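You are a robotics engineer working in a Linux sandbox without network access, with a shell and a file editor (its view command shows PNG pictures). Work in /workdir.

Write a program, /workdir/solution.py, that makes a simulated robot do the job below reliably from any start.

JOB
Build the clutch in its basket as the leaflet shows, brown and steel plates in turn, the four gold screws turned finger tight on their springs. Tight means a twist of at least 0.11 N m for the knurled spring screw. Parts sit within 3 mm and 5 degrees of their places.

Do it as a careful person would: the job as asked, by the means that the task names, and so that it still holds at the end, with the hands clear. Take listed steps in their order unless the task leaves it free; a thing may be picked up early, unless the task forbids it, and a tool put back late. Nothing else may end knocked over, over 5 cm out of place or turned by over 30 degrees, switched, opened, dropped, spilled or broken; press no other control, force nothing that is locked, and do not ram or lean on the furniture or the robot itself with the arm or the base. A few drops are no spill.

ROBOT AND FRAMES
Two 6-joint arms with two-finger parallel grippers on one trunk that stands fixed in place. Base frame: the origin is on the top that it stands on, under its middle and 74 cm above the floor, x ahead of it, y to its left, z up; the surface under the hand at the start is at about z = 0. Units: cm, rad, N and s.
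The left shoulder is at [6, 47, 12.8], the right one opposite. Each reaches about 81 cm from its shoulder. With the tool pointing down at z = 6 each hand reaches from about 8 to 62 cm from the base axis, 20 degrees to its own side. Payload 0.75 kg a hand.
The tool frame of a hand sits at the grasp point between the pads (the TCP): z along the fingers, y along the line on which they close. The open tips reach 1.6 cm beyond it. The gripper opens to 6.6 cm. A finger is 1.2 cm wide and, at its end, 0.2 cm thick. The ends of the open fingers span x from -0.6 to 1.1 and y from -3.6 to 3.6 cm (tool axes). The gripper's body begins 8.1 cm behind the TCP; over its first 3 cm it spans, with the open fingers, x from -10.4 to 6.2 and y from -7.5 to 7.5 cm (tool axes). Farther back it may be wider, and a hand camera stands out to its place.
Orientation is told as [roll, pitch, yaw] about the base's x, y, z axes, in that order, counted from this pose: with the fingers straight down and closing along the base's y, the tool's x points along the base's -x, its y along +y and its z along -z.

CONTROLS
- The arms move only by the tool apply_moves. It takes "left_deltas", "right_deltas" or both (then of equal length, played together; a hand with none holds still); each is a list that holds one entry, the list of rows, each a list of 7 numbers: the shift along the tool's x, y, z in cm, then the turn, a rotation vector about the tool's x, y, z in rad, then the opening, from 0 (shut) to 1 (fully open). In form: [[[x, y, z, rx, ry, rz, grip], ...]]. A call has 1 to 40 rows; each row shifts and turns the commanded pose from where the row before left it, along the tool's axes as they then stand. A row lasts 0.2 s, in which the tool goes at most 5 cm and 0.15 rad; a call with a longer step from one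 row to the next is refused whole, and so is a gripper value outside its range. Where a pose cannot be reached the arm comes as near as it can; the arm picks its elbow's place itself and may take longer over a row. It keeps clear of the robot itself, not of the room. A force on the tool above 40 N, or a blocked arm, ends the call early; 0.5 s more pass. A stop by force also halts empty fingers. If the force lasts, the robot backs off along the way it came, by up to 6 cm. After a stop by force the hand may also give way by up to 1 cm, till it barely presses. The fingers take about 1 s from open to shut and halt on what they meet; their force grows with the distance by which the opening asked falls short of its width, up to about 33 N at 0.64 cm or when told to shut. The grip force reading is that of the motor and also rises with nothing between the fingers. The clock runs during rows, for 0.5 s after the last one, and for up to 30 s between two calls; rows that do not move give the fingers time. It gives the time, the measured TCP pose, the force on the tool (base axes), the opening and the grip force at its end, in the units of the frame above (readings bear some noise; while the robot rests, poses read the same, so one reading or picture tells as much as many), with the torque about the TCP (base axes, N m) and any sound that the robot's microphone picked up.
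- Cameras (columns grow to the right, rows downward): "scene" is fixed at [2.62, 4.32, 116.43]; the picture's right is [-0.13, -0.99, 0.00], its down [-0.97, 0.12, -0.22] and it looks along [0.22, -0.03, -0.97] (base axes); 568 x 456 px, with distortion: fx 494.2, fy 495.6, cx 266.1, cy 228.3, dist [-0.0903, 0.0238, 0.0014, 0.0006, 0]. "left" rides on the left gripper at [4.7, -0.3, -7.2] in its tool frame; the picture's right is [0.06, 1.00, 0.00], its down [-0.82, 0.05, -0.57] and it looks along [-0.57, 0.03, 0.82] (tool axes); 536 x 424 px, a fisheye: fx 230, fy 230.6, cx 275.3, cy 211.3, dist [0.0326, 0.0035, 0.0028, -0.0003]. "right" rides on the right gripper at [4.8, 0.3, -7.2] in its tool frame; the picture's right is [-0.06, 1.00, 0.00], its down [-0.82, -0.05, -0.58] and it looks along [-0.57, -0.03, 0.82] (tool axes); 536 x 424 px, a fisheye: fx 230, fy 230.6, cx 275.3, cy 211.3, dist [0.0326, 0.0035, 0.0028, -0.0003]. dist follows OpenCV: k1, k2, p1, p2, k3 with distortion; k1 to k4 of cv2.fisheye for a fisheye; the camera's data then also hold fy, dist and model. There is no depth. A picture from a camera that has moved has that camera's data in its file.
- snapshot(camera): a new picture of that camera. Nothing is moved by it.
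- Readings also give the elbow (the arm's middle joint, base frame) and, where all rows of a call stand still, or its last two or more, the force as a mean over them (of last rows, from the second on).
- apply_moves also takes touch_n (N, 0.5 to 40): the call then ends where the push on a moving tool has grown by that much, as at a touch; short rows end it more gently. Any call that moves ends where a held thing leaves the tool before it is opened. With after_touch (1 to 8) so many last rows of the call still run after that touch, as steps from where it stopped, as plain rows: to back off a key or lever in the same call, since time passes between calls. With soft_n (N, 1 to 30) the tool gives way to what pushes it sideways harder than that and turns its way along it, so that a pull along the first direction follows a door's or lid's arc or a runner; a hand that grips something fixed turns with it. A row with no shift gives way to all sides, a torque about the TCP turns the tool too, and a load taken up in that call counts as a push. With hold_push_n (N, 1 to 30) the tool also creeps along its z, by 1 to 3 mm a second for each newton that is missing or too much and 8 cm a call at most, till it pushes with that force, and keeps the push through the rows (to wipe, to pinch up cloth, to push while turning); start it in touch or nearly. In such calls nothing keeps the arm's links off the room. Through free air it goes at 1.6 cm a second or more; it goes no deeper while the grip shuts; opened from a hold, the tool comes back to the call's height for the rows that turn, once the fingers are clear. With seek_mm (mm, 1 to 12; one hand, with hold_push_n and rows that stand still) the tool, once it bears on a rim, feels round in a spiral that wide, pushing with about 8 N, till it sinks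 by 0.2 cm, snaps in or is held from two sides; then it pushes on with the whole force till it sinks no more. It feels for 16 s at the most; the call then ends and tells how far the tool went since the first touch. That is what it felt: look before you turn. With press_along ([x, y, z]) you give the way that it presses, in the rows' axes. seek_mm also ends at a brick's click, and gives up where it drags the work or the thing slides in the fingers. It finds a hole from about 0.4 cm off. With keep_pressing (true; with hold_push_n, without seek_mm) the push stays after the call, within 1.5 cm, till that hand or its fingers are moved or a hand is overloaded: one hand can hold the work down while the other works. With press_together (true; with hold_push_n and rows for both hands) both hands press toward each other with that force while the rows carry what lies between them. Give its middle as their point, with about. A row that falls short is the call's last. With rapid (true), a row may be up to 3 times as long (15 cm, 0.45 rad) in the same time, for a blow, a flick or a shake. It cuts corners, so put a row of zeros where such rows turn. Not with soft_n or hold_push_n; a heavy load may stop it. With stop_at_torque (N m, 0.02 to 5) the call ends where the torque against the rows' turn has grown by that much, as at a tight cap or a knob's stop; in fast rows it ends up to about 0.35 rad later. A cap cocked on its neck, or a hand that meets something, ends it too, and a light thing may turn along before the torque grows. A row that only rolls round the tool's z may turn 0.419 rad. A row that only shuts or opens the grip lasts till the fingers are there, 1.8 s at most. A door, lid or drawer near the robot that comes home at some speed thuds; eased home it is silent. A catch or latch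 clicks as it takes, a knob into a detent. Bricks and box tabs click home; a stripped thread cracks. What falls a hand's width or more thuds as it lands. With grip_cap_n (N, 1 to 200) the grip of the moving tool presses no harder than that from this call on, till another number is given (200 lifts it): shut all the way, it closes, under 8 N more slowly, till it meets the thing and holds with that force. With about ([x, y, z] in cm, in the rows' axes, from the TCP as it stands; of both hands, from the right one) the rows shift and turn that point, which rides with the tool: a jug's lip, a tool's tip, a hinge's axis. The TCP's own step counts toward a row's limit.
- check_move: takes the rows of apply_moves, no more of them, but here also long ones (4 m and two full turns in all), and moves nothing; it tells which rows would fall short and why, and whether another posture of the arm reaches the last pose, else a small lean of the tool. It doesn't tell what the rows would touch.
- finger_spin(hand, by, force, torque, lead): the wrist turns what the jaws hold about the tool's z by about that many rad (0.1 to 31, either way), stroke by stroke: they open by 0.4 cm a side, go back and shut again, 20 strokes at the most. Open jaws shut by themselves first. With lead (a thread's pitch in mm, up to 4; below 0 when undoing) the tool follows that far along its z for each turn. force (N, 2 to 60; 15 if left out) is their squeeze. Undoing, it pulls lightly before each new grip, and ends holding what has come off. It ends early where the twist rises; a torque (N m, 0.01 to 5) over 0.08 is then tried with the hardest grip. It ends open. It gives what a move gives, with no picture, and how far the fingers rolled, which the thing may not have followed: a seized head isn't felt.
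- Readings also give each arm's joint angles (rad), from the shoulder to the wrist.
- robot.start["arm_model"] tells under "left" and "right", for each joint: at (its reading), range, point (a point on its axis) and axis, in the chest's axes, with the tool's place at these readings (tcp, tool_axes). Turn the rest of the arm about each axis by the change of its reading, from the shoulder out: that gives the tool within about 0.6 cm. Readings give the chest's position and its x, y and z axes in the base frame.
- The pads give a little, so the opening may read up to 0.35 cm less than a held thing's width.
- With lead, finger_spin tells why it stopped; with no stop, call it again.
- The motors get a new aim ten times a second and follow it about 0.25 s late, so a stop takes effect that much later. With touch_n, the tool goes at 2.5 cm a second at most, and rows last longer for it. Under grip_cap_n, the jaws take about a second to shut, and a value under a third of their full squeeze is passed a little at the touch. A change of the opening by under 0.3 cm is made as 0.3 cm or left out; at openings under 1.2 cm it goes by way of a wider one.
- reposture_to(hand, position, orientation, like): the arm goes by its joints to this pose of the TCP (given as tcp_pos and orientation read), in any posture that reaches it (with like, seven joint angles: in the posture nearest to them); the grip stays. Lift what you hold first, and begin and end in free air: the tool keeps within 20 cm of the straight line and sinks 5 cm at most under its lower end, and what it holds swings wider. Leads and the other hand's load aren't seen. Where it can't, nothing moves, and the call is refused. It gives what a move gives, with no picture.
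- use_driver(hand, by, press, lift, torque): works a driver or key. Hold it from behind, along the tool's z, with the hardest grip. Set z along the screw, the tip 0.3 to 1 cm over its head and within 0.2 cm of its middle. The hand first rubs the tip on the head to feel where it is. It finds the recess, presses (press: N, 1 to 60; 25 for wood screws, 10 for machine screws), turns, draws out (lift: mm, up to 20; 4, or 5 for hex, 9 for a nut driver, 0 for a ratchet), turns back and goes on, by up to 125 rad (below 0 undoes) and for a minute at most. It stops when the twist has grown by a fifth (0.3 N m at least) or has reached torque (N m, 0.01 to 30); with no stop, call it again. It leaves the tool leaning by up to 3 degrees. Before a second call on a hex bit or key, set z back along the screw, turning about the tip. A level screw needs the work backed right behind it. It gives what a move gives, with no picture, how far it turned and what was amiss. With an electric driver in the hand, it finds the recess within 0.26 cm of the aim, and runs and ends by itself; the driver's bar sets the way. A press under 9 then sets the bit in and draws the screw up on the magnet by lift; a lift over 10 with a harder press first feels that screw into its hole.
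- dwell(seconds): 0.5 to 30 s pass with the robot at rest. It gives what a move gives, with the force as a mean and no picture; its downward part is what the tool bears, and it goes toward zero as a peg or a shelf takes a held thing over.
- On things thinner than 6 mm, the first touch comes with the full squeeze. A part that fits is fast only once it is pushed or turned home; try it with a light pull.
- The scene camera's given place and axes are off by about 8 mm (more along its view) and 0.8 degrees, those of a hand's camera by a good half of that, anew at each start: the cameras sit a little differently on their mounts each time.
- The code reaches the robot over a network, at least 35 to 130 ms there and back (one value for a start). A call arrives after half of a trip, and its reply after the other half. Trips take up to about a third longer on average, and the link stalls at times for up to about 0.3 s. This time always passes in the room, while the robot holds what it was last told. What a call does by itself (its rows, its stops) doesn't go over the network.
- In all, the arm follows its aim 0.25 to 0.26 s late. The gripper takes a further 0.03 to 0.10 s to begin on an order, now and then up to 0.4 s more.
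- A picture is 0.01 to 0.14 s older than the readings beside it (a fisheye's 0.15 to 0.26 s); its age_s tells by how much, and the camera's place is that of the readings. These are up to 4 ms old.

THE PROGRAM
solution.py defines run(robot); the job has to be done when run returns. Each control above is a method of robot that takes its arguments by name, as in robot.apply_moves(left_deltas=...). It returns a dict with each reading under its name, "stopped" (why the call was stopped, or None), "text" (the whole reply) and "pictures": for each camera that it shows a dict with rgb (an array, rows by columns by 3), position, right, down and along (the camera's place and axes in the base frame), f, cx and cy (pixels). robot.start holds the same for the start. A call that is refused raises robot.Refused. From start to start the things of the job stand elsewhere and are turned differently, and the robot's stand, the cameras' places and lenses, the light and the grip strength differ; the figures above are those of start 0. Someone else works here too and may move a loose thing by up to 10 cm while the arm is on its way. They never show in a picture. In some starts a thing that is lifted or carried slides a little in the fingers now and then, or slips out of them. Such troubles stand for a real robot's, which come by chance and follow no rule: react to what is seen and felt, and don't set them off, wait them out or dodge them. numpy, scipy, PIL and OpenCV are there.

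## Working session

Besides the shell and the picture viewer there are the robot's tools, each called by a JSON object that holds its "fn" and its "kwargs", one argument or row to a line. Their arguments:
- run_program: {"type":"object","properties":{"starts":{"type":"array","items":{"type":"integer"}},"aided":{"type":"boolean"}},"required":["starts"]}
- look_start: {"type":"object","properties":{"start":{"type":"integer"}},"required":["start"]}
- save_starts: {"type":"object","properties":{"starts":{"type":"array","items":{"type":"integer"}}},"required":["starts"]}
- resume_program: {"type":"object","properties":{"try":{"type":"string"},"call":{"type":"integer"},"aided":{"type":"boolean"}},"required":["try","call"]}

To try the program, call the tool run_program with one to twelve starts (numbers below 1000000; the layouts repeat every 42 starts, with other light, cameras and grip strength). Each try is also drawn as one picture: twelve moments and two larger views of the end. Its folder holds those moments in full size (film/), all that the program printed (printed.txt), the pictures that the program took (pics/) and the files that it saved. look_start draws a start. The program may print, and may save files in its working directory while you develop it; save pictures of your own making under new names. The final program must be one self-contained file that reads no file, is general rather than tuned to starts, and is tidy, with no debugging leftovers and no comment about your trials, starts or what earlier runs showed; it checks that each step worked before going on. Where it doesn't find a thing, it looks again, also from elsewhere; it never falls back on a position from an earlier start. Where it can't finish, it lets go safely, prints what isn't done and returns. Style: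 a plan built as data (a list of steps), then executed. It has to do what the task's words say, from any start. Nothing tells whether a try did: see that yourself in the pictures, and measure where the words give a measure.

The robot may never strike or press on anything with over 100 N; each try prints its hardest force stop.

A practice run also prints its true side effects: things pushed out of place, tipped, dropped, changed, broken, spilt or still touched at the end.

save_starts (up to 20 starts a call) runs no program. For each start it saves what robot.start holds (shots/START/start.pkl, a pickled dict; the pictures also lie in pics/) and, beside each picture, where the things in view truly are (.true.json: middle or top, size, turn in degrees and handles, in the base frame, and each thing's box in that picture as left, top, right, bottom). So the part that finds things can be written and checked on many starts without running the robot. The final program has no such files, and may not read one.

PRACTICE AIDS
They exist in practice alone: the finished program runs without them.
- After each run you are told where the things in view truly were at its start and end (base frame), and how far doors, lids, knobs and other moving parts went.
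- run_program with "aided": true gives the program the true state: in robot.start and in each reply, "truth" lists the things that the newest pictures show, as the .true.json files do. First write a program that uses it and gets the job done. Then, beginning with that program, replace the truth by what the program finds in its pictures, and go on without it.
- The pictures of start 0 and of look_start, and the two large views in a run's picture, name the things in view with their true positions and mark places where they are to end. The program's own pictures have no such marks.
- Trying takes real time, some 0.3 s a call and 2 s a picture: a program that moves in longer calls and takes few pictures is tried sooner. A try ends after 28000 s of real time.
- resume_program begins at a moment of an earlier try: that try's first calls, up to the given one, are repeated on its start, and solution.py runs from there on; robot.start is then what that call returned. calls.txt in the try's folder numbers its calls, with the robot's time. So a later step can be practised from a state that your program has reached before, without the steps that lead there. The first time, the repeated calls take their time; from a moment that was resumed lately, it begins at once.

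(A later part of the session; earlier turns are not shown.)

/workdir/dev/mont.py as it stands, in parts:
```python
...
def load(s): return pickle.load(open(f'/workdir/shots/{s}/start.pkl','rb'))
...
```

View /workdir/dev/m0.png

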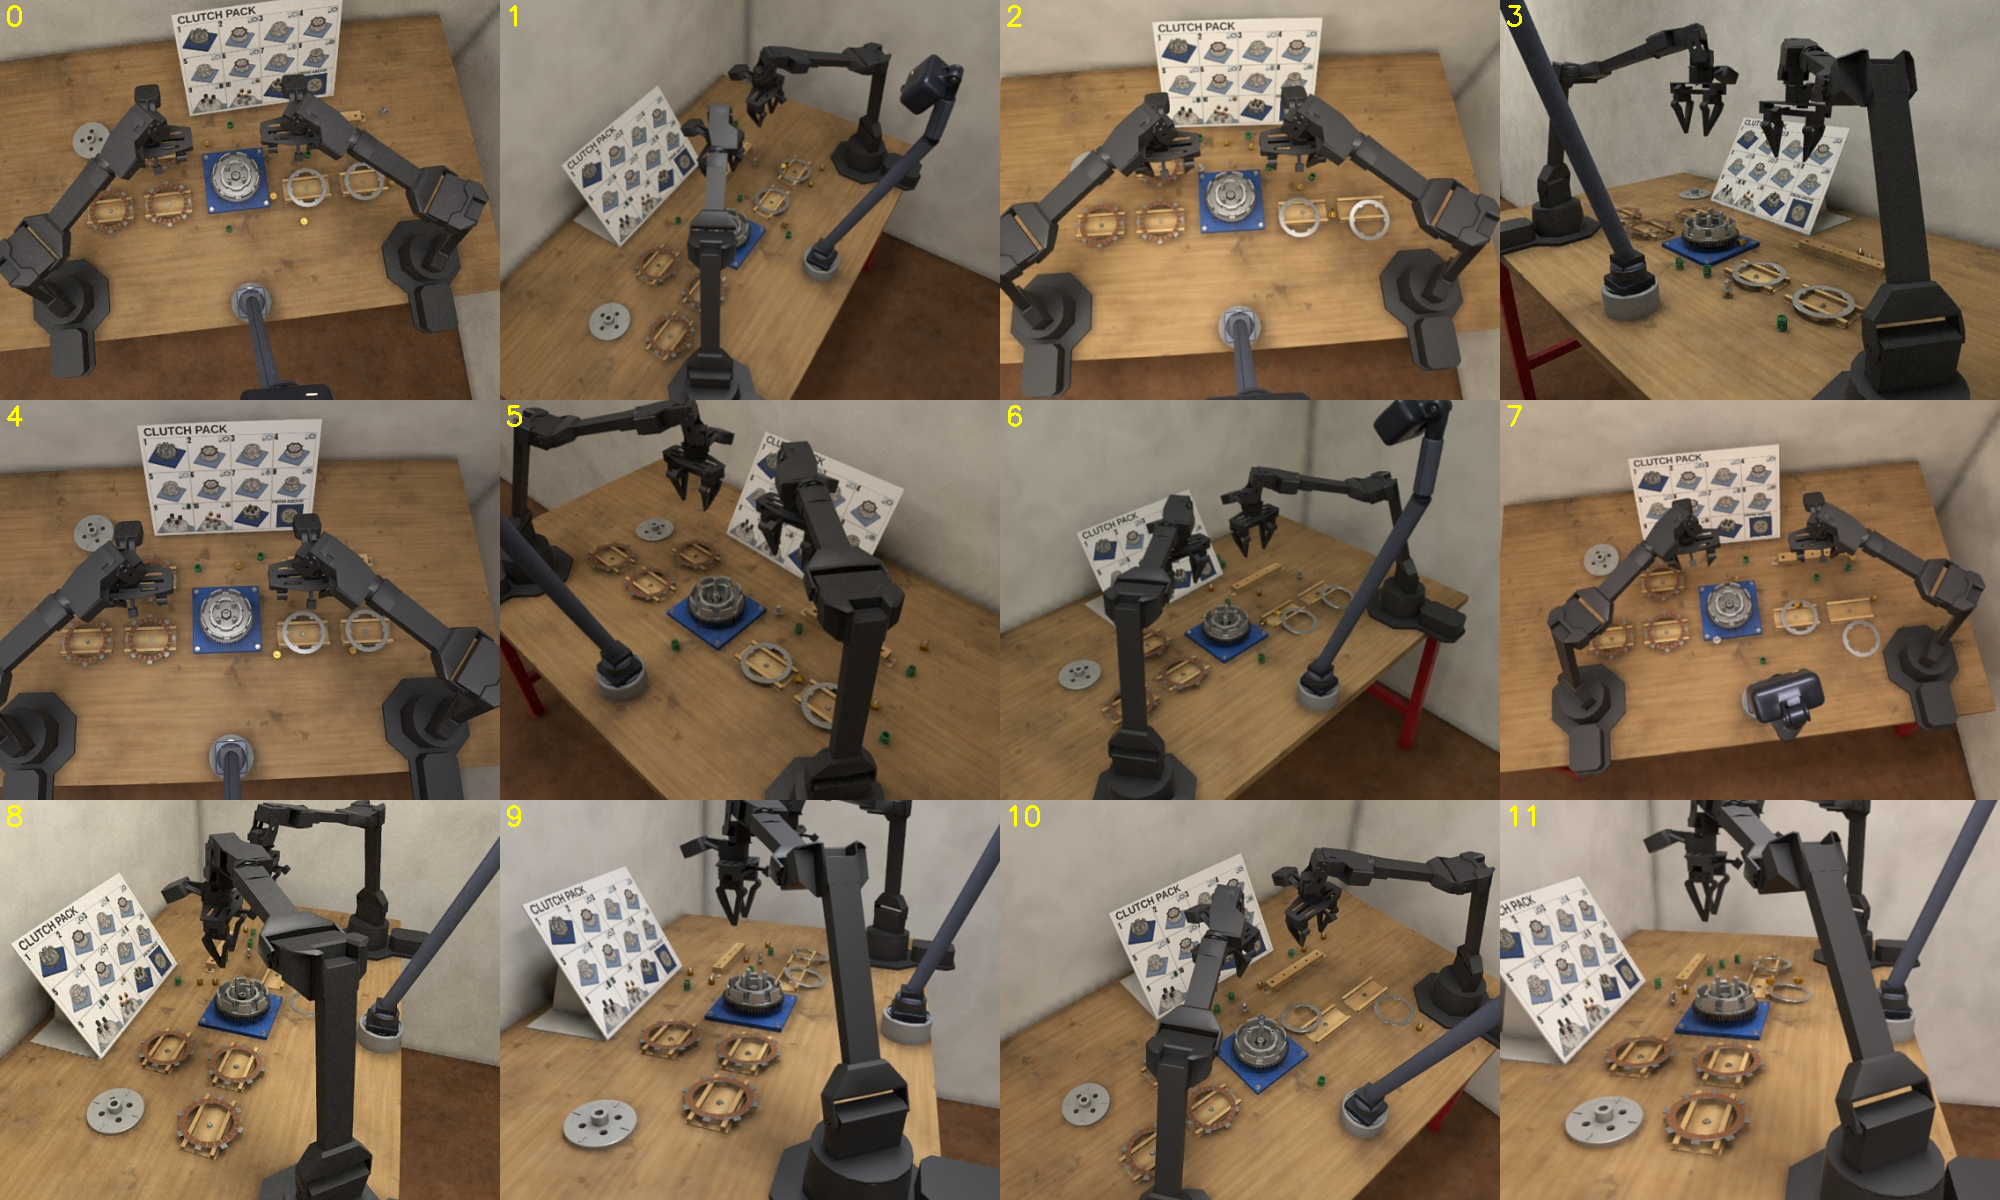

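```bash
cd /workdir; cat > dev/truth.py <<'E'
import json,sys
def things(s):
    out={}
    for c in ['scene','left','right']:
        for t in json.load(open(f'/workdir/shots/{s}/pics/000_{c}.true.json'))['things']:
            out[(t['name'],tuple(t['centre']))]=t
    return list(out.values())
if __name__=='__main__':
  for s in list(range(45))+[84,85]:
    T=things(s)
    print('==',s)
    names=sorted(set(t['name'] for t in T))
    for n in names:
        print('  ',n[:14],' '.join(f"({t['centre'][0]},{t['centre'][1]},{t['centre'][2]} y{t['yaw']:.0f} t{t['tilt']})" for t in T if t['name']==n))
E
python3 dev/truth.py > dev/truth.txt; head -176 dev/truth.txt
```

```text
== 0
   brown friction (28.5,19.0,1.5 y-90 t0) (28.5,35.0,1.5 y-90 t0) (44.5,19.0,1.5 y-90 t0)
   clutch lifter (48.3,-44.7,1.7 y-32 t0)
   green clutch s (38.8,-31.9,1.2 y77 t0) (49.1,-0.3,1.2 y-78 t0) (19.7,3.3,1.2 y-141 t0) (37.9,-20.7,1.2 y1 t0)
   knurled spring (44.5,6.7,1.2 y86 t180) (19.4,-16.8,1.2 y103 t180) (27.2,-42.6,1.2 y59 t180) (27.2,-9.6,1.2 y61 t180)
   leaflet (63.9,-9.9,13.3 y-88 t0)
   pressure plate (49.6,39.3,1.3 y-138 t0)
   steel clutch p (28.5,-19.0,1.4 y-90 t0) (28.5,-35.0,1.4 y-90 t0)
== 1
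   brown friction (23.5,24.0,1.5 y-90 t0) (23.5,40.0,1.5 y-90 t0) (39.5,24.0,1.5 y-90 t0)
   clutch lifter (36.4,-25.8,1.7 y-169 t0)
   green clutch s (43.8,8.1,1.2 y-82 t0) (12.6,-4.7,1.2 y-68 t0) (52.5,-39.7,1.2 y156 t0) (32.5,-9.6,1.2 y-99 t0)
   knurled spring (26.5,-28.7,2.3 y-156 t87) (16.1,-27.2,1.2 y-14 t180) (15.1,-7.5,1.0 y64 t97) (16.2,-36.0,1.2 y-117 t180)
   leaflet (62.5,3.8,13.3 y-91 t0)
   pressure plate (39.6,45.2,1.3 y-52 t0)
   steel clutch p (23.4,-14.1,1.4 y-87 t0) (23.5,-30.0,1.4 y-90 t0)
== 2
   brown friction (28.5,19.0,1.5 y-90 t0) (28.5,35.0,1.5 y-90 t0) (44.5,19.0,1.5 y-90 t0)
   clutch lifter (42.7,7.6,1.7 y70 t0)
   green clutch s (52.2,7.7,1.2 y67 t0) (41.9,-11.0,1.2 y-168 t0) (38.3,-22.7,1.2 y-57 t0) (52.1,-6.2,1.2 y-30 t0)
   knurled spring (35.5,-19.0,1.2 y-135 t180) (50.5,0.2,1.2 y17 t180) (27.6,-26.8,1.0 y84 t97) (48.7,-6.7,1.2 y-1 t180)
   leaflet (65.6,-4.1,13.3 y-92 t0)
   pressure plate (45.0,39.0,1.3 y-20 t0)
   steel clutch p (27.0,-17.8,1.4 y-90 t0) (24.9,-36.4,1.3 y-93 t13)
== 3
   brown friction (23.5,29.0,1.5 y-90 t0) (23.5,45.0,1.5 y-90 t0) (39.5,29.0,1.5 y-90 t0)
   clutch lifter (14.6,-9.7,1.7 y-78 t0)
   green clutch s (15.4,5.9,1.2 y-97 t0) (17.2,-1.1,1.2 y-5 t0) (38.5,-33.5,1.2 y9 t0) (13.4,-23.8,1.2 y-152 t0)
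   knurled spring (32.0,2.9,2.1 y163 t97) (47.2,-19.3,1.2 y-81 t180) (45.9,-22.3,1.2 y149 t180) (27.3,-34.4,1.2 y31 t180)
   leaflet (61.1,16.7,13.3 y-95 t0)
   pressure plate (54.0,47.5,1.3 y31 t0)
   steel clutch p (23.8,-9.4,1.4 y-93 t0) (23.5,-25.0,1.4 y-90 t0)
== 4
   brown friction (28.5,19.0,1.5 y-90 t0) (28.5,35.0,1.5 y-90 t0) (44.5,19.0,1.5 y-90 t0)
   clutch lifter (40.6,-22.0,1.7 y101 t0)
   green clutch s (43.0,-15.7,1.2 y-157 t0) (46.8,6.9,1.2 y114 t0) (49.5,-9.6,1.2 y37 t0) (53.3,-29.2,1.2 y-27 t0)
   knurled spring (23.7,-30.8,1.2 y-30 t180) (23.4,-12.0,1.2 y7 t180) (32.3,-44.1,1.2 y-138 t180) (47.1,-3.6,1.2 y-13 t180)
   leaflet (66.7,-2.4,13.3 y-90 t0)
   pressure plate (58.5,35.1,1.3 y-110 t0)
   steel clutch p (28.7,-19.1,1.4 y-91 t0) (28.5,-35.0,1.4 y-90 t0)
== 5
   brown friction (23.5,19.0,1.5 y-90 t0) (23.5,35.0,1.5 y-90 t0) (39.5,19.0,1.5 y-90 t0)
   clutch lifter (37.1,-11.3,1.7 y-76 t0)
   green clutch s (24.6,-47.0,1.2 y-157 t0) (36.1,-18.1,1.2 y72 t0) (13.8,-0.9,1.2 y42 t0) (42.5,-43.1,1.2 y157 t0)
   knurled spring (25.3,-26.3,0.9 y118 t97) (51.2,-41.9,1.2 y-85 t180) (50.8,-26.0,1.2 y100 t180) (30.1,-41.8,1.2 y2 t180)
   leaflet (61.5,-1.2,13.3 y-93 t0)
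   pressure plate (40.1,36.6,1.3 y-147 t0)
   steel clutch p (23.5,-19.0,1.4 y-90 t0) (23.5,-35.0,1.4 y-90 t0)
== 6
   brown friction (28.5,19.0,1.5 y-90 t0) (28.5,35.0,1.5 y-90 t0) (44.5,19.0,1.5 y-90 t0)
   clutch lifter (38.6,-37.9,1.7 y-4 t0)
   green clutch s (66.2,-26.3,1.2 y172 t0) (18.5,0.6,1.2 y143 t0) (43.7,-10.3,1.2 y121 t0) (61.9,-24.9,1.2 y-175 t0)
   knurled spring (29.6,-17.2,1.2 y-75 t96) (53.6,-12.2,1.2 y29 t180) (41.2,-21.4,1.2 y-80 t180) (29.3,-11.0,0.9 y-162 t98)
   leaflet (66.5,0.1,13.3 y-87 t0)
   pressure plate (46.8,38.8,1.3 y157 t0)
   steel clutch p (22.7,-19.4,1.0 y-93 t9) (22.6,-37.6,1.0 y-85 t9)
== 7
   brown friction (23.5,24.0,1.5 y-90 t0) (23.5,40.0,1.5 y-90 t0) (39.5,24.0,1.5 y-90 t0)
   clutch lifter (19.0,9.7,1.7 y-174 t0)
   green clutch s (37.0,-32.2,1.2 y84 t0) (43.6,-1.8,1.2 y155 t0) (35.0,-22.0,1.2 y-103 t0) (11.4,-2.4,1.2 y34 t0)
   knurled spring (40.3,-34.2,1.4 y119 t161) (26.4,-38.0,1.2 y4 t180) (37.3,1.8,1.3 y147 t178) (26.4,-15.2,2.2 y94 t102)
   leaflet (60.2,7.5,13.3 y-91 t0)
   pressure plate (49.5,42.3,1.3 y68 t0)
   steel clutch p (23.1,-14.7,1.4 y-90 t0) (14.7,-31.7,0.3 y-86 t2)
== 8
   brown friction (28.5,19.0,1.5 y-90 t0) (28.5,35.0,1.5 y-90 t0) (44.5,19.0,1.5 y-90 t0)
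   clutch lifter (39.0,-26.2,1.7 y128 t0)
   green clutch s (45.0,-22.1,1.2 y-93 t0) (53.3,-6.7,1.2 y-90 t0) (40.5,-33.3,1.2 y-8 t0) (41.7,-40.9,1.2 y-151 t0)
   knurled spring (51.4,-43.3,1.2 y-109 t180) (43.7,-9.7,1.2 y-113 t180) (47.5,-8.3,1.2 y-126 t180) (44.8,-42.5,1.2 y159 t180)
   leaflet (67.1,5.2,13.3 y-89 t0)
   pressure plate (46.7,37.6,1.3 y87 t0)
   steel clutch p (17.4,-9.2,0.1 y-81 t0) (30.2,-34.5,1.4 y-88 t0)
== 9
   brown friction (28.5,19.0,1.5 y-90 t0) (28.5,35.0,1.5 y-90 t0) (44.5,19.0,1.5 y-90 t0)
   clutch lifter (38.8,-27.5,1.7 y-122 t0)
   green clutch s (38.0,-36.1,1.2 y2 t0) (51.2,-5.1,1.2 y22 t0) (68.7,-30.0,1.2 y-37 t0) (39.2,-19.9,1.2 y149 t0)
   knurled spring (43.0,-28.3,1.2 y140 t180) (54.1,-14.0,1.2 y-57 t180) (40.6,-42.7,1.2 y-141 t180) (46.8,-10.3,1.2 y-30 t180)
   leaflet (66.8,3.2,13.3 y-87 t0)
   pressure plate (43.7,46.1,1.3 y-94 t0)
   steel clutch p (25.0,-20.5,1.3 y-93 t13) (26.6,-38.1,1.1 y-88 t11)
== 10
   brown friction (23.5,24.0,1.5 y-90 t0) (23.5,40.0,1.5 y-90 t0) (39.5,24.0,1.5 y-90 t0)
   clutch lifter (40.7,-1.2,1.7 y-5 t0)
   green clutch s (45.6,4.3,1.2 y-155 t0) (46.5,-1.5,1.2 y-153 t0) (48.3,-26.2,1.2 y104 t0) (12.1,0.1,1.2 y160 t0)
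   knurled spring (44.6,-10.2,1.4 y167 t156) (47.5,-39.7,1.2 y-106 t180) (6.5,-31.5,1.2 y146 t180) (47.4,-30.8,1.2 y161 t180)
   leaflet (62.9,-2.8,13.3 y-90 t0)
   pressure plate (43.0,45.0,1.3 y142 t0)
   steel clutch p (29.2,-10.5,1.0 y-90 t9) (14.9,-31.9,0.3 y-61 t2)
== 11
   brown friction (28.5,19.0,1.5 y-90 t0) (28.5,35.0,1.5 y-90 t0) (44.5,19.0,1.5 y-90 t0)
   clutch lifter (46.1,-5.0,1.7 y-33 t0)
   green clutch s (42.4,-26.0,1.2 y-75 t0) (52.9,-14.8,1.2 y9 t0) (40.5,-32.2,1.2 y127 t0) (37.2,-37.1,1.2 y96 t0)
   knurled spring (27.3,-42.2,1.2 y25 t180) (26.0,-18.5,2.4 y61 t94) (19.5,-24.2,1.0 y-53 t97) (45.3,-12.4,1.2 y57 t180)
   leaflet (66.6,3.2,13.3 y-89 t0)
   pressure plate (42.9,37.6,1.3 y-3 t0)
   steel clutch p (20.9,-16.0,0.8 y-114 t7) (27.1,-34.6,1.4 y-90 t0)
== 12
   brown friction (23.5,24.0,1.5 y-90 t0) (23.5,40.0,1.5 y-90 t0) (39.5,24.0,1.5 y-90 t0)
   clutch lifter (39.9,-29.4,1.7 y80 t0)
   green clutch s (35.5,-20.1,1.2 y129 t0) (32.3,-12.0,1.2 y112 t0) (14.2,-0.1,1.2 y-103 t0)
   knurled spring (29.8,-42.4,1.2 y-122 t180) (41.5,-38.6,1.2 y-126 t180) (45.3,-1.7,1.2 y76 t180) (28.9,-27.9,1.2 y160 t180)
   leaflet (60.9,1.6,13.3 y-95 t0)
   pressure plate (48.6,38.5,1.3 y100 t0)
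   steel clutch p (21.6,-13.9,1.4 y-90 t0) (21.9,-29.0,1.4 y-96 t0)
== 13
   brown friction (23.5,14.0,1.5 y-90 t0) (23.5,30.0,1.5 y-90 t0) (39.5,14.0,1.5 y-90 t0)
   clutch lifter (11.9,-10.5,1.7 y162 t0)
   green clutch s (30.8,-35.8,1.2 y-87 t0) (39.1,-16.6,1.2 y32 t0) (39.2,-5.0,1.2 y13 t0) (39.7,-26.2,1.2 y-140 t0)
   knurled spring (35.4,-45.6,1.2 y133 t180) (42.6,-14.0,1.2 y-155 t180) (45.9,-47.4,1.2 y9 t180) (40.3,-8.5,1.2 y71 t180)
   leaflet (59.9,-2.2,13.3 y-85 t0)
   pressure plate (52.7,34.1,1.3 y113 t0)
   steel clutch p (30.4,-21.7,0.9 y-93 t8) (9.9,-28.4,0.1 y-62 t0)
== 14
   brown friction (28.5,19.0,1.5 y-90 t0) (28.5,35.0,1.5 y-90 t0) (44.5,19.0,1.5 y-90 t0)
   clutch lifter (46.3,2.1,1.7 y6 t0)
   green clutch s (49.5,-5.8,1.2 y14 t0) (41.8,-29.1,1.2 y157 t0) (43.4,-9.2,1.2 y-179 t0)
   knurled spring (20.0,-15.6,1.2 y73 t180) (29.2,-43.6,1.0 y-43 t100) (35.6,-44.1,1.2 y-102 t180) (22.5,-38.7,1.2 y6 t180)
   leaflet (64.9,-4.4,13.3 y-91 t0)
   pressure plate (54.4,41.3,1.3 y-45 t0)
   steel clutch p (28.8,-16.7,1.4 y-92 t0) (30.0,-38.0,1.2 y-95 t11)
== 15
   brown friction (23.5,24.0,1.5 y-90 t0) (23.5,40.0,1.5 y-90 t0) (39.5,24.0,1.5 y-90 t0)
   clutch lifter (35.1,-13.6,1.7 y8 t0)
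   green clutch s (39.4,0.0,1.2 y35 t0) (57.7,-21.0,1.2 y99 t0) (32.1,-22.9,1.2 y-147 t0) (32.9,-26.9,1.2 y-103 t0)
   knurled spring (17.1,-15.2,0.9 y-126 t97) (33.1,-8.9,1.2 y-53 t180) (48.9,-31.5,1.2 y-119 t180) (23.6,-31.8,1.3 y-126 t97)
   leaflet (61.6,10.6,13.3 y-87 t0)
   pressure plate (47.6,47.5,1.3 y-83 t0)
   steel clutch p (23.2,-12.8,1.4 y-89 t0) (23.5,-30.0,1.4 y-90 t0)
== 16
   brown friction (23.5,24.0,1.5 y-90 t0) (23.5,40.0,1.5 y-90 t0) (39.5,24.0,1.5 y-90 t0)
   clutch lifter (43.8,7.8,1.7 y-118 t0)
   green clutch s (44.8,-0.4,1.2 y-84 t0) (31.6,-38.4,1.2 y169 t0) (9.2,-26.2,1.2 y43 t0) (48.8,-33.4,1.2 y65 t0)
   knurled spring (27.2,17.0,0.9 y-51 t98) (32.6,-27.6,1.2 y50 t180) (22.2,-20.0,1.5 y0 t180) (23.0,-31.3,1.2 y91 t98)
   leaflet (62.9,4.9,13.3 y-89 t0)
   pressure plate (46.2,38.2,1.3 y85 t0)
   steel clutch p (26.6,-15.3,1.4 y-91 t0) (23.5,-30.0,1.4 y-90 t0)
== 17
   brown friction (23.5,24.0,1.5 y-90 t0) (23.5,40.0,1.5 y-90 t0) (39.5,24.0,1.5 y-90 t0)
   clutch lifter (47.2,2.1,1.7 y38 t0)
   green clutch s (17.5,-4.0,1.2 y-171 t0) (46.7,-21.7,1.2 y168 t0) (14.9,-35.1,1.2 y-26 t0) (40.7,12.2,1.2 y3 t0)
   knurled spring (22.7,-4.5,0.9 y111 t96) (47.3,-35.0,1.2 y-146 t180) (31.9,-33.8,0.9 y-141 t97) (33.0,-7.4,1.2 y142 t180)
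   leaflet (62.5,-7.5,13.3 y-88 t0)
   pressure plate (60.0,34.4,1.3 y-74 t0)
   steel clutch p (16.8,-13.4,0.9 y-95 t8) (27.0,-30.0,1.3 y-87 t13)
== 18
   brown friction (23.5,9.0,1.5 y-90 t0) (23.5,25.0,1.5 y-90 t0) (39.5,9.0,1.5 y-90 t0)
   clutch lifter (37.4,-27.5,1.7 y-12 t0)
   green clutch s (45.2,-21.6,1.2 y-166 t0) (32.6,-57.1,1.2 y-131 t0) (41.3,-15.3,1.2 y83 t0) (56.9,-42.7,1.2 y-87 t0)
   knurled spring (38.4,-9.3,0.9 y-23 t98) (23.8,-54.2,1.2 y-42 t180) (24.2,-36.0,1.4 y21 t164) (15.4,-18.4,1.0 y-166 t97)
   leaflet (61.0,-13.9,13.3 y-90 t0)
   pressure plate (44.0,31.2,1.3 y-170 t0)
   steel clutch p (18.6,-25.5,0.8 y-97 t8) (23.5,-45.0,1.4 y-90 t0)
== 19
   brown friction (28.5,9.0,1.5 y-90 t0) (28.5,25.0,1.5 y-90 t0) (44.5,9.0,1.5 y-90 t0)
   clutch lifter (44.1,-58.9,1.7 y73 t0)
   green clutch s (49.8,-7.4,1.2 y3 t0) (52.4,-16.1,1.2 y-167 t0) (38.9,-40.4,1.2 y147 t0) (48.3,-2.5,1.2 y-53 t0)
   knurled spring (38.9,-16.8,2.1 y-81 t97) (25.4,-21.0,1.0 y-164 t97) (44.3,-35.3,1.2 y-38 t180) (27.0,-44.7,1.3 y-13 t103)
   pressure plate (48.9,36.2,1.3 y66 t0)
   steel clutch p (14.5,-17.7,0.1 y-121 t0) (30.0,-43.8,1.4 y-87 t0)
== 20
   brown friction (18.5,19.0,1.5 y-90 t0) (18.5,35.0,1.5 y-90 t0) (34.5,19.0,1.5 y-90 t0)
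   clutch lifter (37.3,6.2,1.7 y-96 t0)
   green clutch s (36.8,-0.1,1.2 y-61 t0) (41.4,-9.8,1.2 y137 t0) (42.1,-25.3,1.2 y63 t0) (35.8,-9.0,1.2 y-82 t0)
   knurled spring (12.2,-8.7,0.9 y-101 t96) (18.4,-37.7,1.5 y-147 t180) (16.1,-17.8,2.3 y12 t88) (43.0,-0.4,1.2 y99 t180)
   leaflet (55.9,0.8,13.3 y-89 t0)
   pressure plate (41.3,37.5,1.3 y27 t0)
   steel clutch p (18.5,-19.9,1.4 y-88 t0) (25.8,-40.0,0.8 y-78 t8)
== 21
   brown friction (28.5,14.0,1.5 y-90 t0) (28.5,30.0,1.5 y-90 t0) (44.5,14.0,1.5 y-90 t0)
   clutch lifter (41.0,4.2,1.7 y-47 t0)
   green clutch s (48.2,-8.0,1.2 y57 t0) (37.0,-49.5,1.2 y-13 t0) (38.4,-33.7,1.2 y68 t0) (43.5,-15.5,1.2 y153 t0)
   knurled spring (20.2,-32.9,1.2 y113 t180) (57.6,-39.8,1.2 y21 t180) (22.8,-43.6,1.2 y71 t180) (31.6,-38.6,2.3 y-144 t86)
   leaflet (65.4,-12.0,13.3 y-96 t0)
   pressure plate (53.0,36.9,1.3 y140 t0)
   steel clutch p (25.1,-22.5,1.3 y-87 t13) (28.5,-40.0,1.4 y-90 t0)
== 22
```

View /workdir/dev/m1.png

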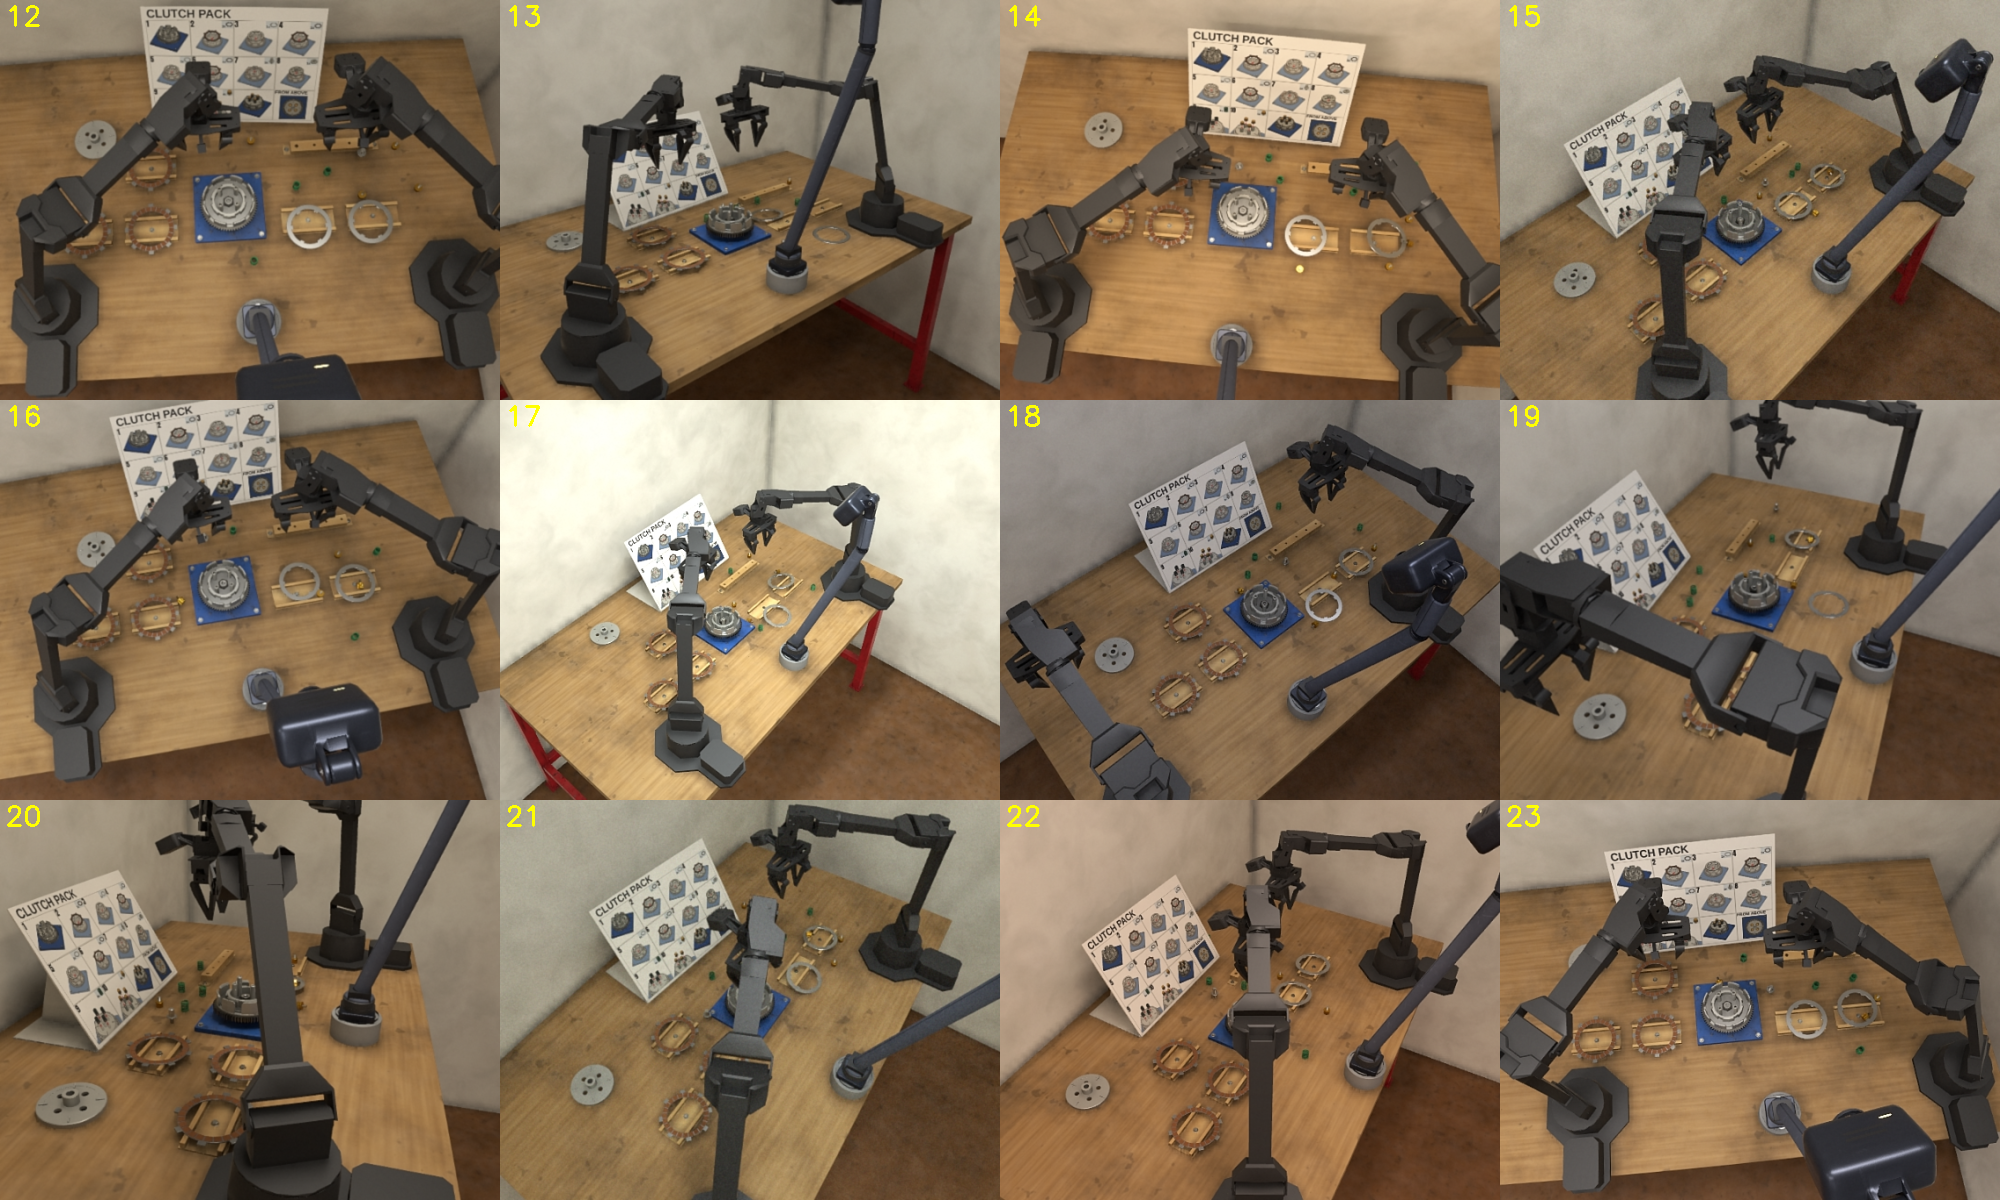

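```bash
cd /workdir; python3 - <<'E'
import sys; sys.path.insert(0,'dev')
from truth import things
for s in list(range(22,45))+[84,85]:
    T=things(s)
    def f(n,yaw=False): return ' '.join(f"({t['centre'][0]:.0f},{t['centre'][1]:.0f},{t['centre'][2]}"+(f" t{t['tilt']}" if t['tilt'] not in(0,180) else '')+")" for t in T if n in t['name'])
    b=[t for t in T if 'brown' in t['name']]
    print(s,'B',min(t['centre'][0] for t in b),min(t['centre'][1] for t in b)-19,set((t['yaw'],t['tilt']) for t in b),'St',f('steel'),'Sc',f('screw'),'Sp',f('green'),'L',f('lifter'),'P',f('pressure'))
E
```

```text
22 B 28.5 0.0 {(-90.0, 0)} St (28,-19,1.4) (29,-35,1.4) Sc (35,-11,1.2) (36,-25,1.2) (51,-35,0.9 t96) (17,-17,1.2) Sp (16,2,1.2) (54,-12,1.2) (66,-31,1.2) (43,-15,1.2) L (49,-7,1.7) P (58,39,1.3)
23 B 23.5 10.0 {(-90.0, 0)} St (24,-11,1.4) (25,-25,1.4) Sc (23,-27,1.2 t97) (36,12,2.1 t97) (28,-31,1.2) (42,-34,1.2) Sp (14,-23,1.2) (43,4,1.2) (33,-15,1.2) (34,-26,1.2) L (33,-2,1.7) P (47,48,1.3)
24 B 23.5 -5.0 {(-90.0, 0)} St (24,-24,1.4) (23,-39,1.4) Sc (17,-4,1.0 t97) (20,-25,1.9 t69) (34,-47,1.2) (45,-41,1.2) Sp (42,1,1.2) (32,-32,1.2) (17,-15,1.2) (40,-46,1.2) L (40,-15,1.7) P (47,38,1.3)
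25 B 23.5 5.0 {(-90.0, 0)} St (20,-12,1.3 t13) (24,-30,1.4) Sc (50,-20,1.2) (31,-6,0.9 t96) (18,-20,0.9 t97) (16,-22,1.2) Sp (39,-7,1.2) (34,-28,1.2) (46,6,1.2) (47,-0,1.2) L (36,-24,1.7) P (44,52,1.3)
26 B 23.5 5.0 {(-90.0, 0)} St (24,-14,1.4) (24,-30,1.4) Sc (34,-9,1.2) (24,-6,1.2) (20,-29,2.0 t83) (26,-22,1.2) Sp (34,-22,1.2) (5,-32,1.2) (48,6,1.2) (37,-14,1.2) L (44,-4,1.7) P (56,38,1.3)
27 B 18.5 0.0 {(-90.0, 0)} St (13,-16,1.0 t9) (18,-34,1.4) Sc (42,4,1.2) (22,-39,1.2 t22) (44,-31,1.2) (9,-25,1.2) Sp (40,-1,1.2) (33,-7,1.2) (30,-19,1.2) (28,-33,1.2) L (38,6,1.7) P (35,40,1.3)
28 B 28.5 5.0 {(-90.0, 0)} St (30,-14,1.4) (28,-29,1.4) Sc (49,5,1.2) (21,-34,1.0 t97) (36,-18,1.2) (48,-40,1.2) Sp (43,-22,1.2) (35,-39,1.2) (39,-31,1.2) (43,-4,1.2) L (9,-8,1.7) P (48,44,1.3)
29 B 23.5 -5.0 {(-90.0, 0)} St (24,-24,1.4) (25,-41,1.4) Sc (17,-20,1.2) (28,-41,0.9 t97) (40,-7,1.2) (40,-49,1.2) Sp (45,1,1.2) (39,-26,1.2) (47,-34,1.2) (10,-25,1.2) L (33,-20,1.7) P (41,41,1.3)
30 B 28.5 0.0 {(-90.0, 0)} St (28,-19,1.4) (22,-38,0.9 t8) Sc (48,-5,1.2) (38,-41,1.2) (53,-35,1.2) (42,-30,1.2) Sp (53,-23,1.2) (16,-16,1.2) (37,-27,1.2) (47,8,1.2) L (53,-28,1.0 t107) P (44,44,1.3)
31 B 28.5 -5.0 {(-90.0, 0)} St (23,-24,1.0 t9) (25,-42,1.4 t14) Sc (50,-2,1.2) (24,-51,1.2) (46,-13,1.2) (30,-48,0.9 t98) Sp (43,-33,1.2) (44,-16,1.2) (42,-30,1.2) (46,-1,1.2) L (18,-2,1.7) P (49,35,1.3)
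32 B 23.5 -5.0 {(-90.0, 0)} St (12,-24,0.1) (24,-40,1.4) Sc (35,-51,1.2) (38,-42,1.2) (51,-27,1.2) (22,-39,1.3 t101) Sp (54,-42,1.2) (47,-3,1.2) (34,-18,1.2) (47,-13,1.2) L (48,2,1.7) P (46,31,1.3)
33 B 28.5 -5.0 {(-90.0, 0)} St (29,-23,1.4) (25,-40,1.3 t13) Sc (57,-37,1.2) (41,-8,2.1 t97) (54,-27,1.2) (55,-42,1.2) Sp (49,-17,1.2) (45,-10,1.2) (16,-37,1.2) (40,-21,1.2) L (37,-43,1.7) P (49,38,1.3)
34 B 23.5 5.0 {(-90.0, 0)} St (21,-15,1.4) (24,-30,1.4) Sc (50,5,1.2) (38,-39,1.2) (33,-27,1.2) (36,-20,1.2) Sp (34,-8,1.2) (41,-6,1.2) (54,-29,1.2) (36,-16,1.2) L (42,5,1.7) P (47,40,1.3)
35 B 28.5 0.0 {(-90.0, 0)} St (28,-19,1.4) (35,-36,0.9 t9) Sc (30,-8,2.1 t97) (30,-28,0.9 t98) (52,-18,1.2) (40,-4,2.1 t97) Sp (45,-5,1.2) (15,-18,1.2) (9,-26,1.2) (37,-17,1.2) L (48,1,1.7) P (43,37,1.3)
36 B 23.5 0.0 {(-90.0, 0)} St (23,-21,1.4) (25,-36,1.4) Sc (46,-12,1.2) (40,-2,1.2) (35,-18,1.2) (48,-33,1.2) Sp (46,5,1.2) (36,-43,1.2) (12,-32,1.2) (36,-32,1.2) L (46,-2,1.7) P (45,45,1.3)
37 B 23.5 -5.0 {(-90.0, 0)} St (23,-25,1.4) (24,-40,1.4) Sc (33,5,1.2) (34,-46,1.2) (32,-17,1.2) (16,-26,0.9 t98) Sp (41,-5,1.2) (14,-8,1.2) (56,-40,1.2) (40,-12,1.2) L (37,-20,1.7) P (49,29,1.3)
38 B 23.5 5.0 {(-90.0, 0)} St (30,-13,0.9 t9) (24,-34,1.4 t12) Sc (35,-19,1.0 t97) (34,-8,1.0 t97) (34,-38,1.2) (52,-23,1.2) Sp (12,-15,1.2) (8,-32,1.2) (53,-36,1.2) (36,-31,1.2) L (49,2,1.7) P (55,41,1.3)
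39 B 28.5 5.0 {(-90.0, 0)} St (21,-14,0.8 t8) (32,-30,1.4 t13) Sc (47,7,1.2) (38,-34,1.2) (15,-20,1.2) (20,-32,1.2) Sp (60,-31,1.2) (41,-33,1.2) (42,-13,1.2) (37,-12,1.2) L (18,7,1.7) P (44,48,1.3)
40 B 28.5 0.0 {(-90.0, 0)} St (28,-19,1.4) (23,-35,1.0 t10) Sc (43,1,1.2) (18,-31,1.2) (54,-39,1.2) (25,-26,0.9 t98) Sp (41,-32,1.2) (41,-46,1.2) (52,-35,1.2) (12,-13,1.2) L (21,-5,1.7) P (46,40,1.3)
41 B 23.5 5.0 {(-90.0, 0)} St (24,-14,1.4) (24,-30,1.4) Sc (22,-6,0.9 t98) (48,-9,1.2) (25,-40,1.0 t97) (28,-8,1.4 t166) Sp (37,-22,1.2) (40,-6,1.2) (34,-34,1.2) (32,-25,1.2) L (10,1,1.7) P (56,39,1.3)
42 B 28.5 0.0 {(-90.0, 0)} St (28,-19,1.4) (28,-35,1.4) Sc (44,7,1.2) (19,-17,1.2) (27,-43,1.2) (27,-10,1.2) Sp (39,-32,1.2) (49,-0,1.2) (20,3,1.2) (38,-21,1.2) L (48,-45,1.7) P (50,39,1.3)
43 B 23.5 5.0 {(-90.0, 0)} St (23,-14,1.4) (24,-30,1.4) Sc (26,-29,2.3 t87) (16,-27,1.2) (15,-8,1.0 t97) (16,-36,1.2) Sp (44,8,1.2) (13,-5,1.2) (52,-40,1.2) (32,-10,1.2) L (36,-26,1.7) P (40,45,1.3)
44 B 28.5 0.0 {(-90.0, 0)} St (27,-18,1.4) (25,-36,1.3 t13) Sc (36,-19,1.2) (50,0,1.2) (28,-27,1.0 t97) (49,-7,1.2) Sp (52,8,1.2) (42,-11,1.2) (38,-23,1.2) (52,-6,1.2) L (43,8,1.7) P (45,39,1.3)
84 B 28.5 0.0 {(-90.0, 0)} St (28,-19,1.4) (28,-35,1.4) Sc (44,7,1.2) (19,-17,1.2) (27,-43,1.2) (27,-10,1.2) Sp (39,-32,1.2) (49,-0,1.2) (20,3,1.2) (38,-21,1.2) L (48,-45,1.7) P (50,39,1.3)
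85 B 23.5 5.0 {(-90.0, 0)} St (23,-14,1.4) (24,-30,1.4) Sc (26,-29,2.3 t87) (16,-27,1.2) (15,-8,1.0 t97) (16,-36,1.2) Sp (44,8,1.2) (13,-5,1.2) (52,-40,1.2) (32,-10,1.2) L (36,-26,1.7) P (40,45,1.3)
```

```bash
cd /workdir
cat > dev/base.py <<'E'
import numpy as np, cv2, pickle, json, time
from scipy.spatial.transform import Rotation as Rot
R0=np.diag([-1.,1.,-1.])
def rpy(o): return Rot.from_euler('xyz',o).as_matrix()@R0
def pose(r,h): return np.array(r[h+'_tcp_pos'],float), rpy(r[h+'_orientation'])
class Bot:
    def __init__(s,robot):
        s.r=robot; s.last=robot.start; s.cmd={h:pose(robot.start,h) for h in('left','right')}; s.g={'left':1.,'right':1.}; s.n=0; s.log=[]
    def rows(s,h,p,R,g=None,step=4.,turn=.14):
        p0,Ra=s.cmd[h]; g=s.g[h] if g is None else g
        rv=Rot.from_matrix(Ra.T@R).as_rotvec(); d=np.array(p,float)-p0
        n=max(1,int(np.ceil(max(np.linalg.norm(d)/step,np.linalg.norm(rv)/turn))))
        out=[];Rc=Ra
        for i in range(n):
            out.append([*(Rc.T@d/n),*(rv/n),g]); Rc=Rc@Rot.from_rotvec(rv/n).as_matrix()
        return [[float(v) for v in r] for r in out]
    def go(s,h,p,R,g=None,step=4.,**kw):
        rows=s.rows(h,p,R,g,step)
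        for i in range(0,len(rows),40):
            s.last=s.r.apply_moves(**{h+'_deltas':[rows[i:i+40]]},**kw)
        s.cmd[h]=(np.array(p,float),R); s.g[h]=rows[-1][6]
        q,Q=pose(s.last,h)
        print(h,'go',np.round(p,2),'err',np.round(q-p,2),np.round(np.degrees(Rot.from_matrix(Q@R.T).as_rotvec()),1),'F',s.last[h+'_force'],'t',s.last['t'],s.last['stopped'],'pics',list(s.last.get('pictures',{})))
        return s.last
    def snap(s,c,name):
        r=s.r.snapshot(camera=c); p=dict(r['pictures'][c]); p['read']={k:v for k,v in s.last.items() if k!='pictures'}; p['truth']=r.get('truth')
        pickle.dump(p,open(name+'.pkl','wb')); return p
E
cat dev/base.py > solution.py; cat >> solution.py <<'E'
def run(robot):
    b=Bot(robot)
    print(robot.start.get('truth'))
    t=time.time()
    b.go('left',[30,30,25],rpy([0,0,0]))
    print(b.last['text'], b.last.keys(), time.time()-t)
    k=0
    for y in (0,-10,-20):
        for z,x in ((26,50),(17,45)):
            b.go('right',[x,y,z],rpy([0,-0.9,0]))
            b.snap('right',f'leaf{k}'); k+=1
    print(time.time()-t)
    b.go('right',[35,-5,22],rpy([0,0,0]))
    k=0
    for p,o in [([33,0,16],[0,0,0]),([33,0,11],[0,0,0]),([38,0,11],[0,0,0]),([28,0,11],[0,0,0]),([28,0,12],[0,.5,0]),([30,0,12],[0,-.5,0]),([28,-6,11],[0,0,-1.4]),([28,-6,11],[0,0,0]),([28,-6,11],[0,0,1.4]),([28,-14,8],[0,0,1.4]),([32,-19,8],[0,0,0]),([32,-19,4],[0,0,0]),([48,-22,8],[0,0,0]),([48,-32,8],[0,0,0]),([49,-44.7,7],[0,0,0]),([46,-44.7,7],[0,-.5,0]),([38,-20.7,6],[0,0,0]),([27.2,-42.6,6],[0,0,0]),([19.4,-16.8,6],[0,0,0]),([30,-30,22],[0,0,0])]:
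        b.go('right',p,rpy(o)); b.snap('right',f'r{k}'); k+=1
    k=0
    for p,o in [([32,19,8],[0,0,0]),([32,19,4.5],[0,0,0]),([52,39.3,9],[0,0,0]),([49.6,39.3,6],[0,0,0]),([44.5,6.7,7],[0,0,0]),([30,20,22],[0,0,0])]:
        b.go('left',p,rpy(o)); b.snap('left',f'l{k}'); k+=1
    print(time.time()-t)
E
```

```text
(no output)
```

{"fn": "run_program", "kwargs": {
  "starts": [0],
  "aided": true
}}

```text
start 0: the program ran to its end; ended at 58 s after 66 calls; force stops 0; side effects: none; picture: runs/005_start0/film.png
truly, at the start (base frame, cm): brown friction plate middle [28.5, 19.0, 1.5], turned -90.0 degrees; steel clutch plate middle [28.5, -19.0, 1.4], turned -90.0 degrees; brown friction plate middle [28.5, 35.0, 1.5], turned -90.0 degrees; steel clutch plate middle [28.5, -35.0, 1.4], turned -90.0 degrees; brown friction plate middle [44.5, 19.0, 1.5], turned -90.0 degrees; clutch lifter middle [48.3, -44.7, 1.7], turned -32.0 degrees; pressure plate middle [49.6, 39.3, 1.3], turned -138.0 degrees; green clutch spring middle [38.8, -31.9, 1.2], turned 77.0 degrees; green clutch spring middle [49.1, -0.3, 1.2], turned -78.0 degrees; green clutch spring middle [19.7, 3.3, 1.2], turned -141.0 degrees; green clutch spring middle [37.9, -20.7, 1.2], turned 1.0 degrees; knurled spring screw middle [44.5, 6.7, 1.2], turned 86.0 degrees; knurled spring screw middle [19.4, -16.8, 1.2], turned 103.0 degrees; knurled spring screw middle [27.2, -42.6, 1.2], turned 59.0 degrees; knurled spring screw middle [27.2, -9.6, 1.2], turned 61.0 degrees; leaflet middle [63.9, -9.9, 13.3], turned -88.0 degrees
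truly, at the end (base frame, cm): brown friction plate middle [28.5, 19.0, 1.5], turned -90.0 degrees; steel clutch plate middle [28.5, -19.0, 1.4], turned -90.0 degrees; brown friction plate middle [28.5, 35.0, 1.5], turned -90.0 degrees; steel clutch plate middle [28.5, -35.0, 1.4], turned -90.0 degrees; brown friction plate middle [44.5, 19.0, 1.5], turned -90.0 degrees; clutch lifter middle [48.3, -44.7, 1.7], turned -32.0 degrees; pressure plate middle [49.6, 39.3, 1.3], turned -138.0 degrees; green clutch spring middle [38.8, -31.9, 1.2], turned 77.0 degrees; green clutch spring middle [49.1, -0.3, 1.2], turned -78.0 degrees; green clutch spring middle [19.7, 3.3, 1.2], turned -141.0 degrees; green clutch spring middle [37.9, -20.7, 1.2], turned 1.0 degrees; knurled spring screw middle [44.5, 6.7, 1.2], turned 86.0 degrees; knurled spring screw middle [19.4, -16.8, 1.2], turned 103.0 degrees; knurled spring screw middle [27.2, -42.6, 1.2], turned 59.0 degrees; knurled spring screw middle [27.2, -9.6, 1.2], turned 61.0 degrees; leaflet middle [63.9, -9.9, 13.3], turned -88.0 degrees
r [-0.23 -0.27  0.15] [-0.2 -0.1 -0.3] F [-11.3, -16.6, -4.2] t 15.6 None pics []
right go [28  0 11] err [ 0.01  0.25 -0.74] [-0.9  0.2  0.2] F [6.7, 16.0, 0.8] t 16.9 None pics []
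right go [28  0 12] err [-0.03  0.03  0.12] [-0.1 -0.5  0.3] F [-11.2, -17.2, -3.2] t 18.6 None pics []
right go [30  0 12] err [-0.01  0.01 -0.92] [-1.   0.7 -0.2] F [5.4, 15.0, -0.5] t 20.9 None pics []
right go [28 -6 11] err [-0.05  0.1  -0.63] [-0.9 -0.2  0.8] F [5.1, 11.7, 0.1] t 23.7 None pics []
right go [28 -6 11] err [-0.19 -0.06 -0.58] [-0.8  0.3  0. ] F [0.6, 4.7, -2.5] t 26.5 None pics []
right go [28 -6 11] err [-0.15 -0.1  -0.57] [-0.8  0.3 -0.2] F [0.8, 4.9, -2.7] t 29.2 None pics []
right go [ 28 -14   8] err [-0.08  0.19 -0.18] [-0.4  0.1  0. ] F [5.0, 8.8, -0.8] t 30.4 None pics []
right go [ 32 -19   8] err [-0.1   0.19 -0.23] [-0.1  0.4  0.7] F [7.1, 7.9, -0.9] t 33.1 None pics []
right go [ 32 -19   4] err [0.1  0.36 0.78] [ 0.8 -0.5  0.6] F [0.5, 0.8, 3.2] t 34.0 None pics []
right go [ 48 -22   8] err [-0.29  0.13  0.08] [ 0.4  0.3 -0. ] F [-10.6, -6.3, -0.8] t 35.6 None pics []
right go [ 48 -32   8] err [-0.03  0.45 -0.71] [ 0.4  1.  -0. ] F [11.2, 4.1, -2.0] t 36.9 None pics []
right go [ 49.  -44.7   7. ] err [-0.13  0.37 -0.87] [ 0.9  1.1 -0.1] F [11.0, 1.4, -1.2] t 38.3 None pics []
right go [ 46.  -44.7   7. ] err [-0.09  0.   -0.6 ] [ 0.8  1.3 -0.4] F [8.4, -0.5, -2.3] t 39.8 None pics []
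right go [ 38.  -20.7   6. ] err [-0.24 -0.27 -0.1 ] [ 0.3 -0.2  0.1] F [-5.8, -6.0, -0.5] t 41.9 None pics []
right go [ 27.2 -42.6   6. ] err [ 0.22  0.45 -0.05] [ 0.8 -0.1 -0.2] F [7.3, 2.6, -1.4] t 44.0 None pics []
right go [ 19.4 -16.8   6. ] err [-0.13 -0.2   0.18] [ 0.1 -0.3 -0.1] F [-2.0, -6.6, -1.2] t 46.0 None pics []
right go [ 30 -30  22] err [-0.31 -0.09 -0.66] [-0.2  0.6 -0.2] F [-0.3, 1.0, -4.7] t 47.9 None pics []
left go [32 19  8] err [-0.05  0.08  0.49] [-0.1 -0.1  0.1] F [-0.9, 2.9, 1.2] t 49.8 None pics []
left go [32.  19.   4.5] err [ 0.18 -0.18  0.6 ] [-0.5 -0.5  0.1] F [1.7, -1.2, 3.0] t 50.6 None pics []
left go [52.  39.3  9. ] err [-0.51 -0.24 -0.3 ] [-0.6  0.3  0.4] F [-12.1, 1.8, -1.9] t 52.9 None pics []
left go [49.6 39.3  6. ] err [ 0.05 -0.04 -0.68] [-0.5  1.1  0.4] F [11.3, -1.9, -2.1] t 53.7 None pics []
left go [44.5  6.7  7. ] err [-0.13  0.03 -0.03] [ 0.   0.3 -0.4] F [-12.8, 12.5, -1.9] t 56.2 None pics []
left go [30 20 22] err [ 0.39 -0.05 -0.14] [-0.2  0.   0. ] F [6.4, -5.8, 3.6] t 58.3 None pics []
40.75116491317749
```

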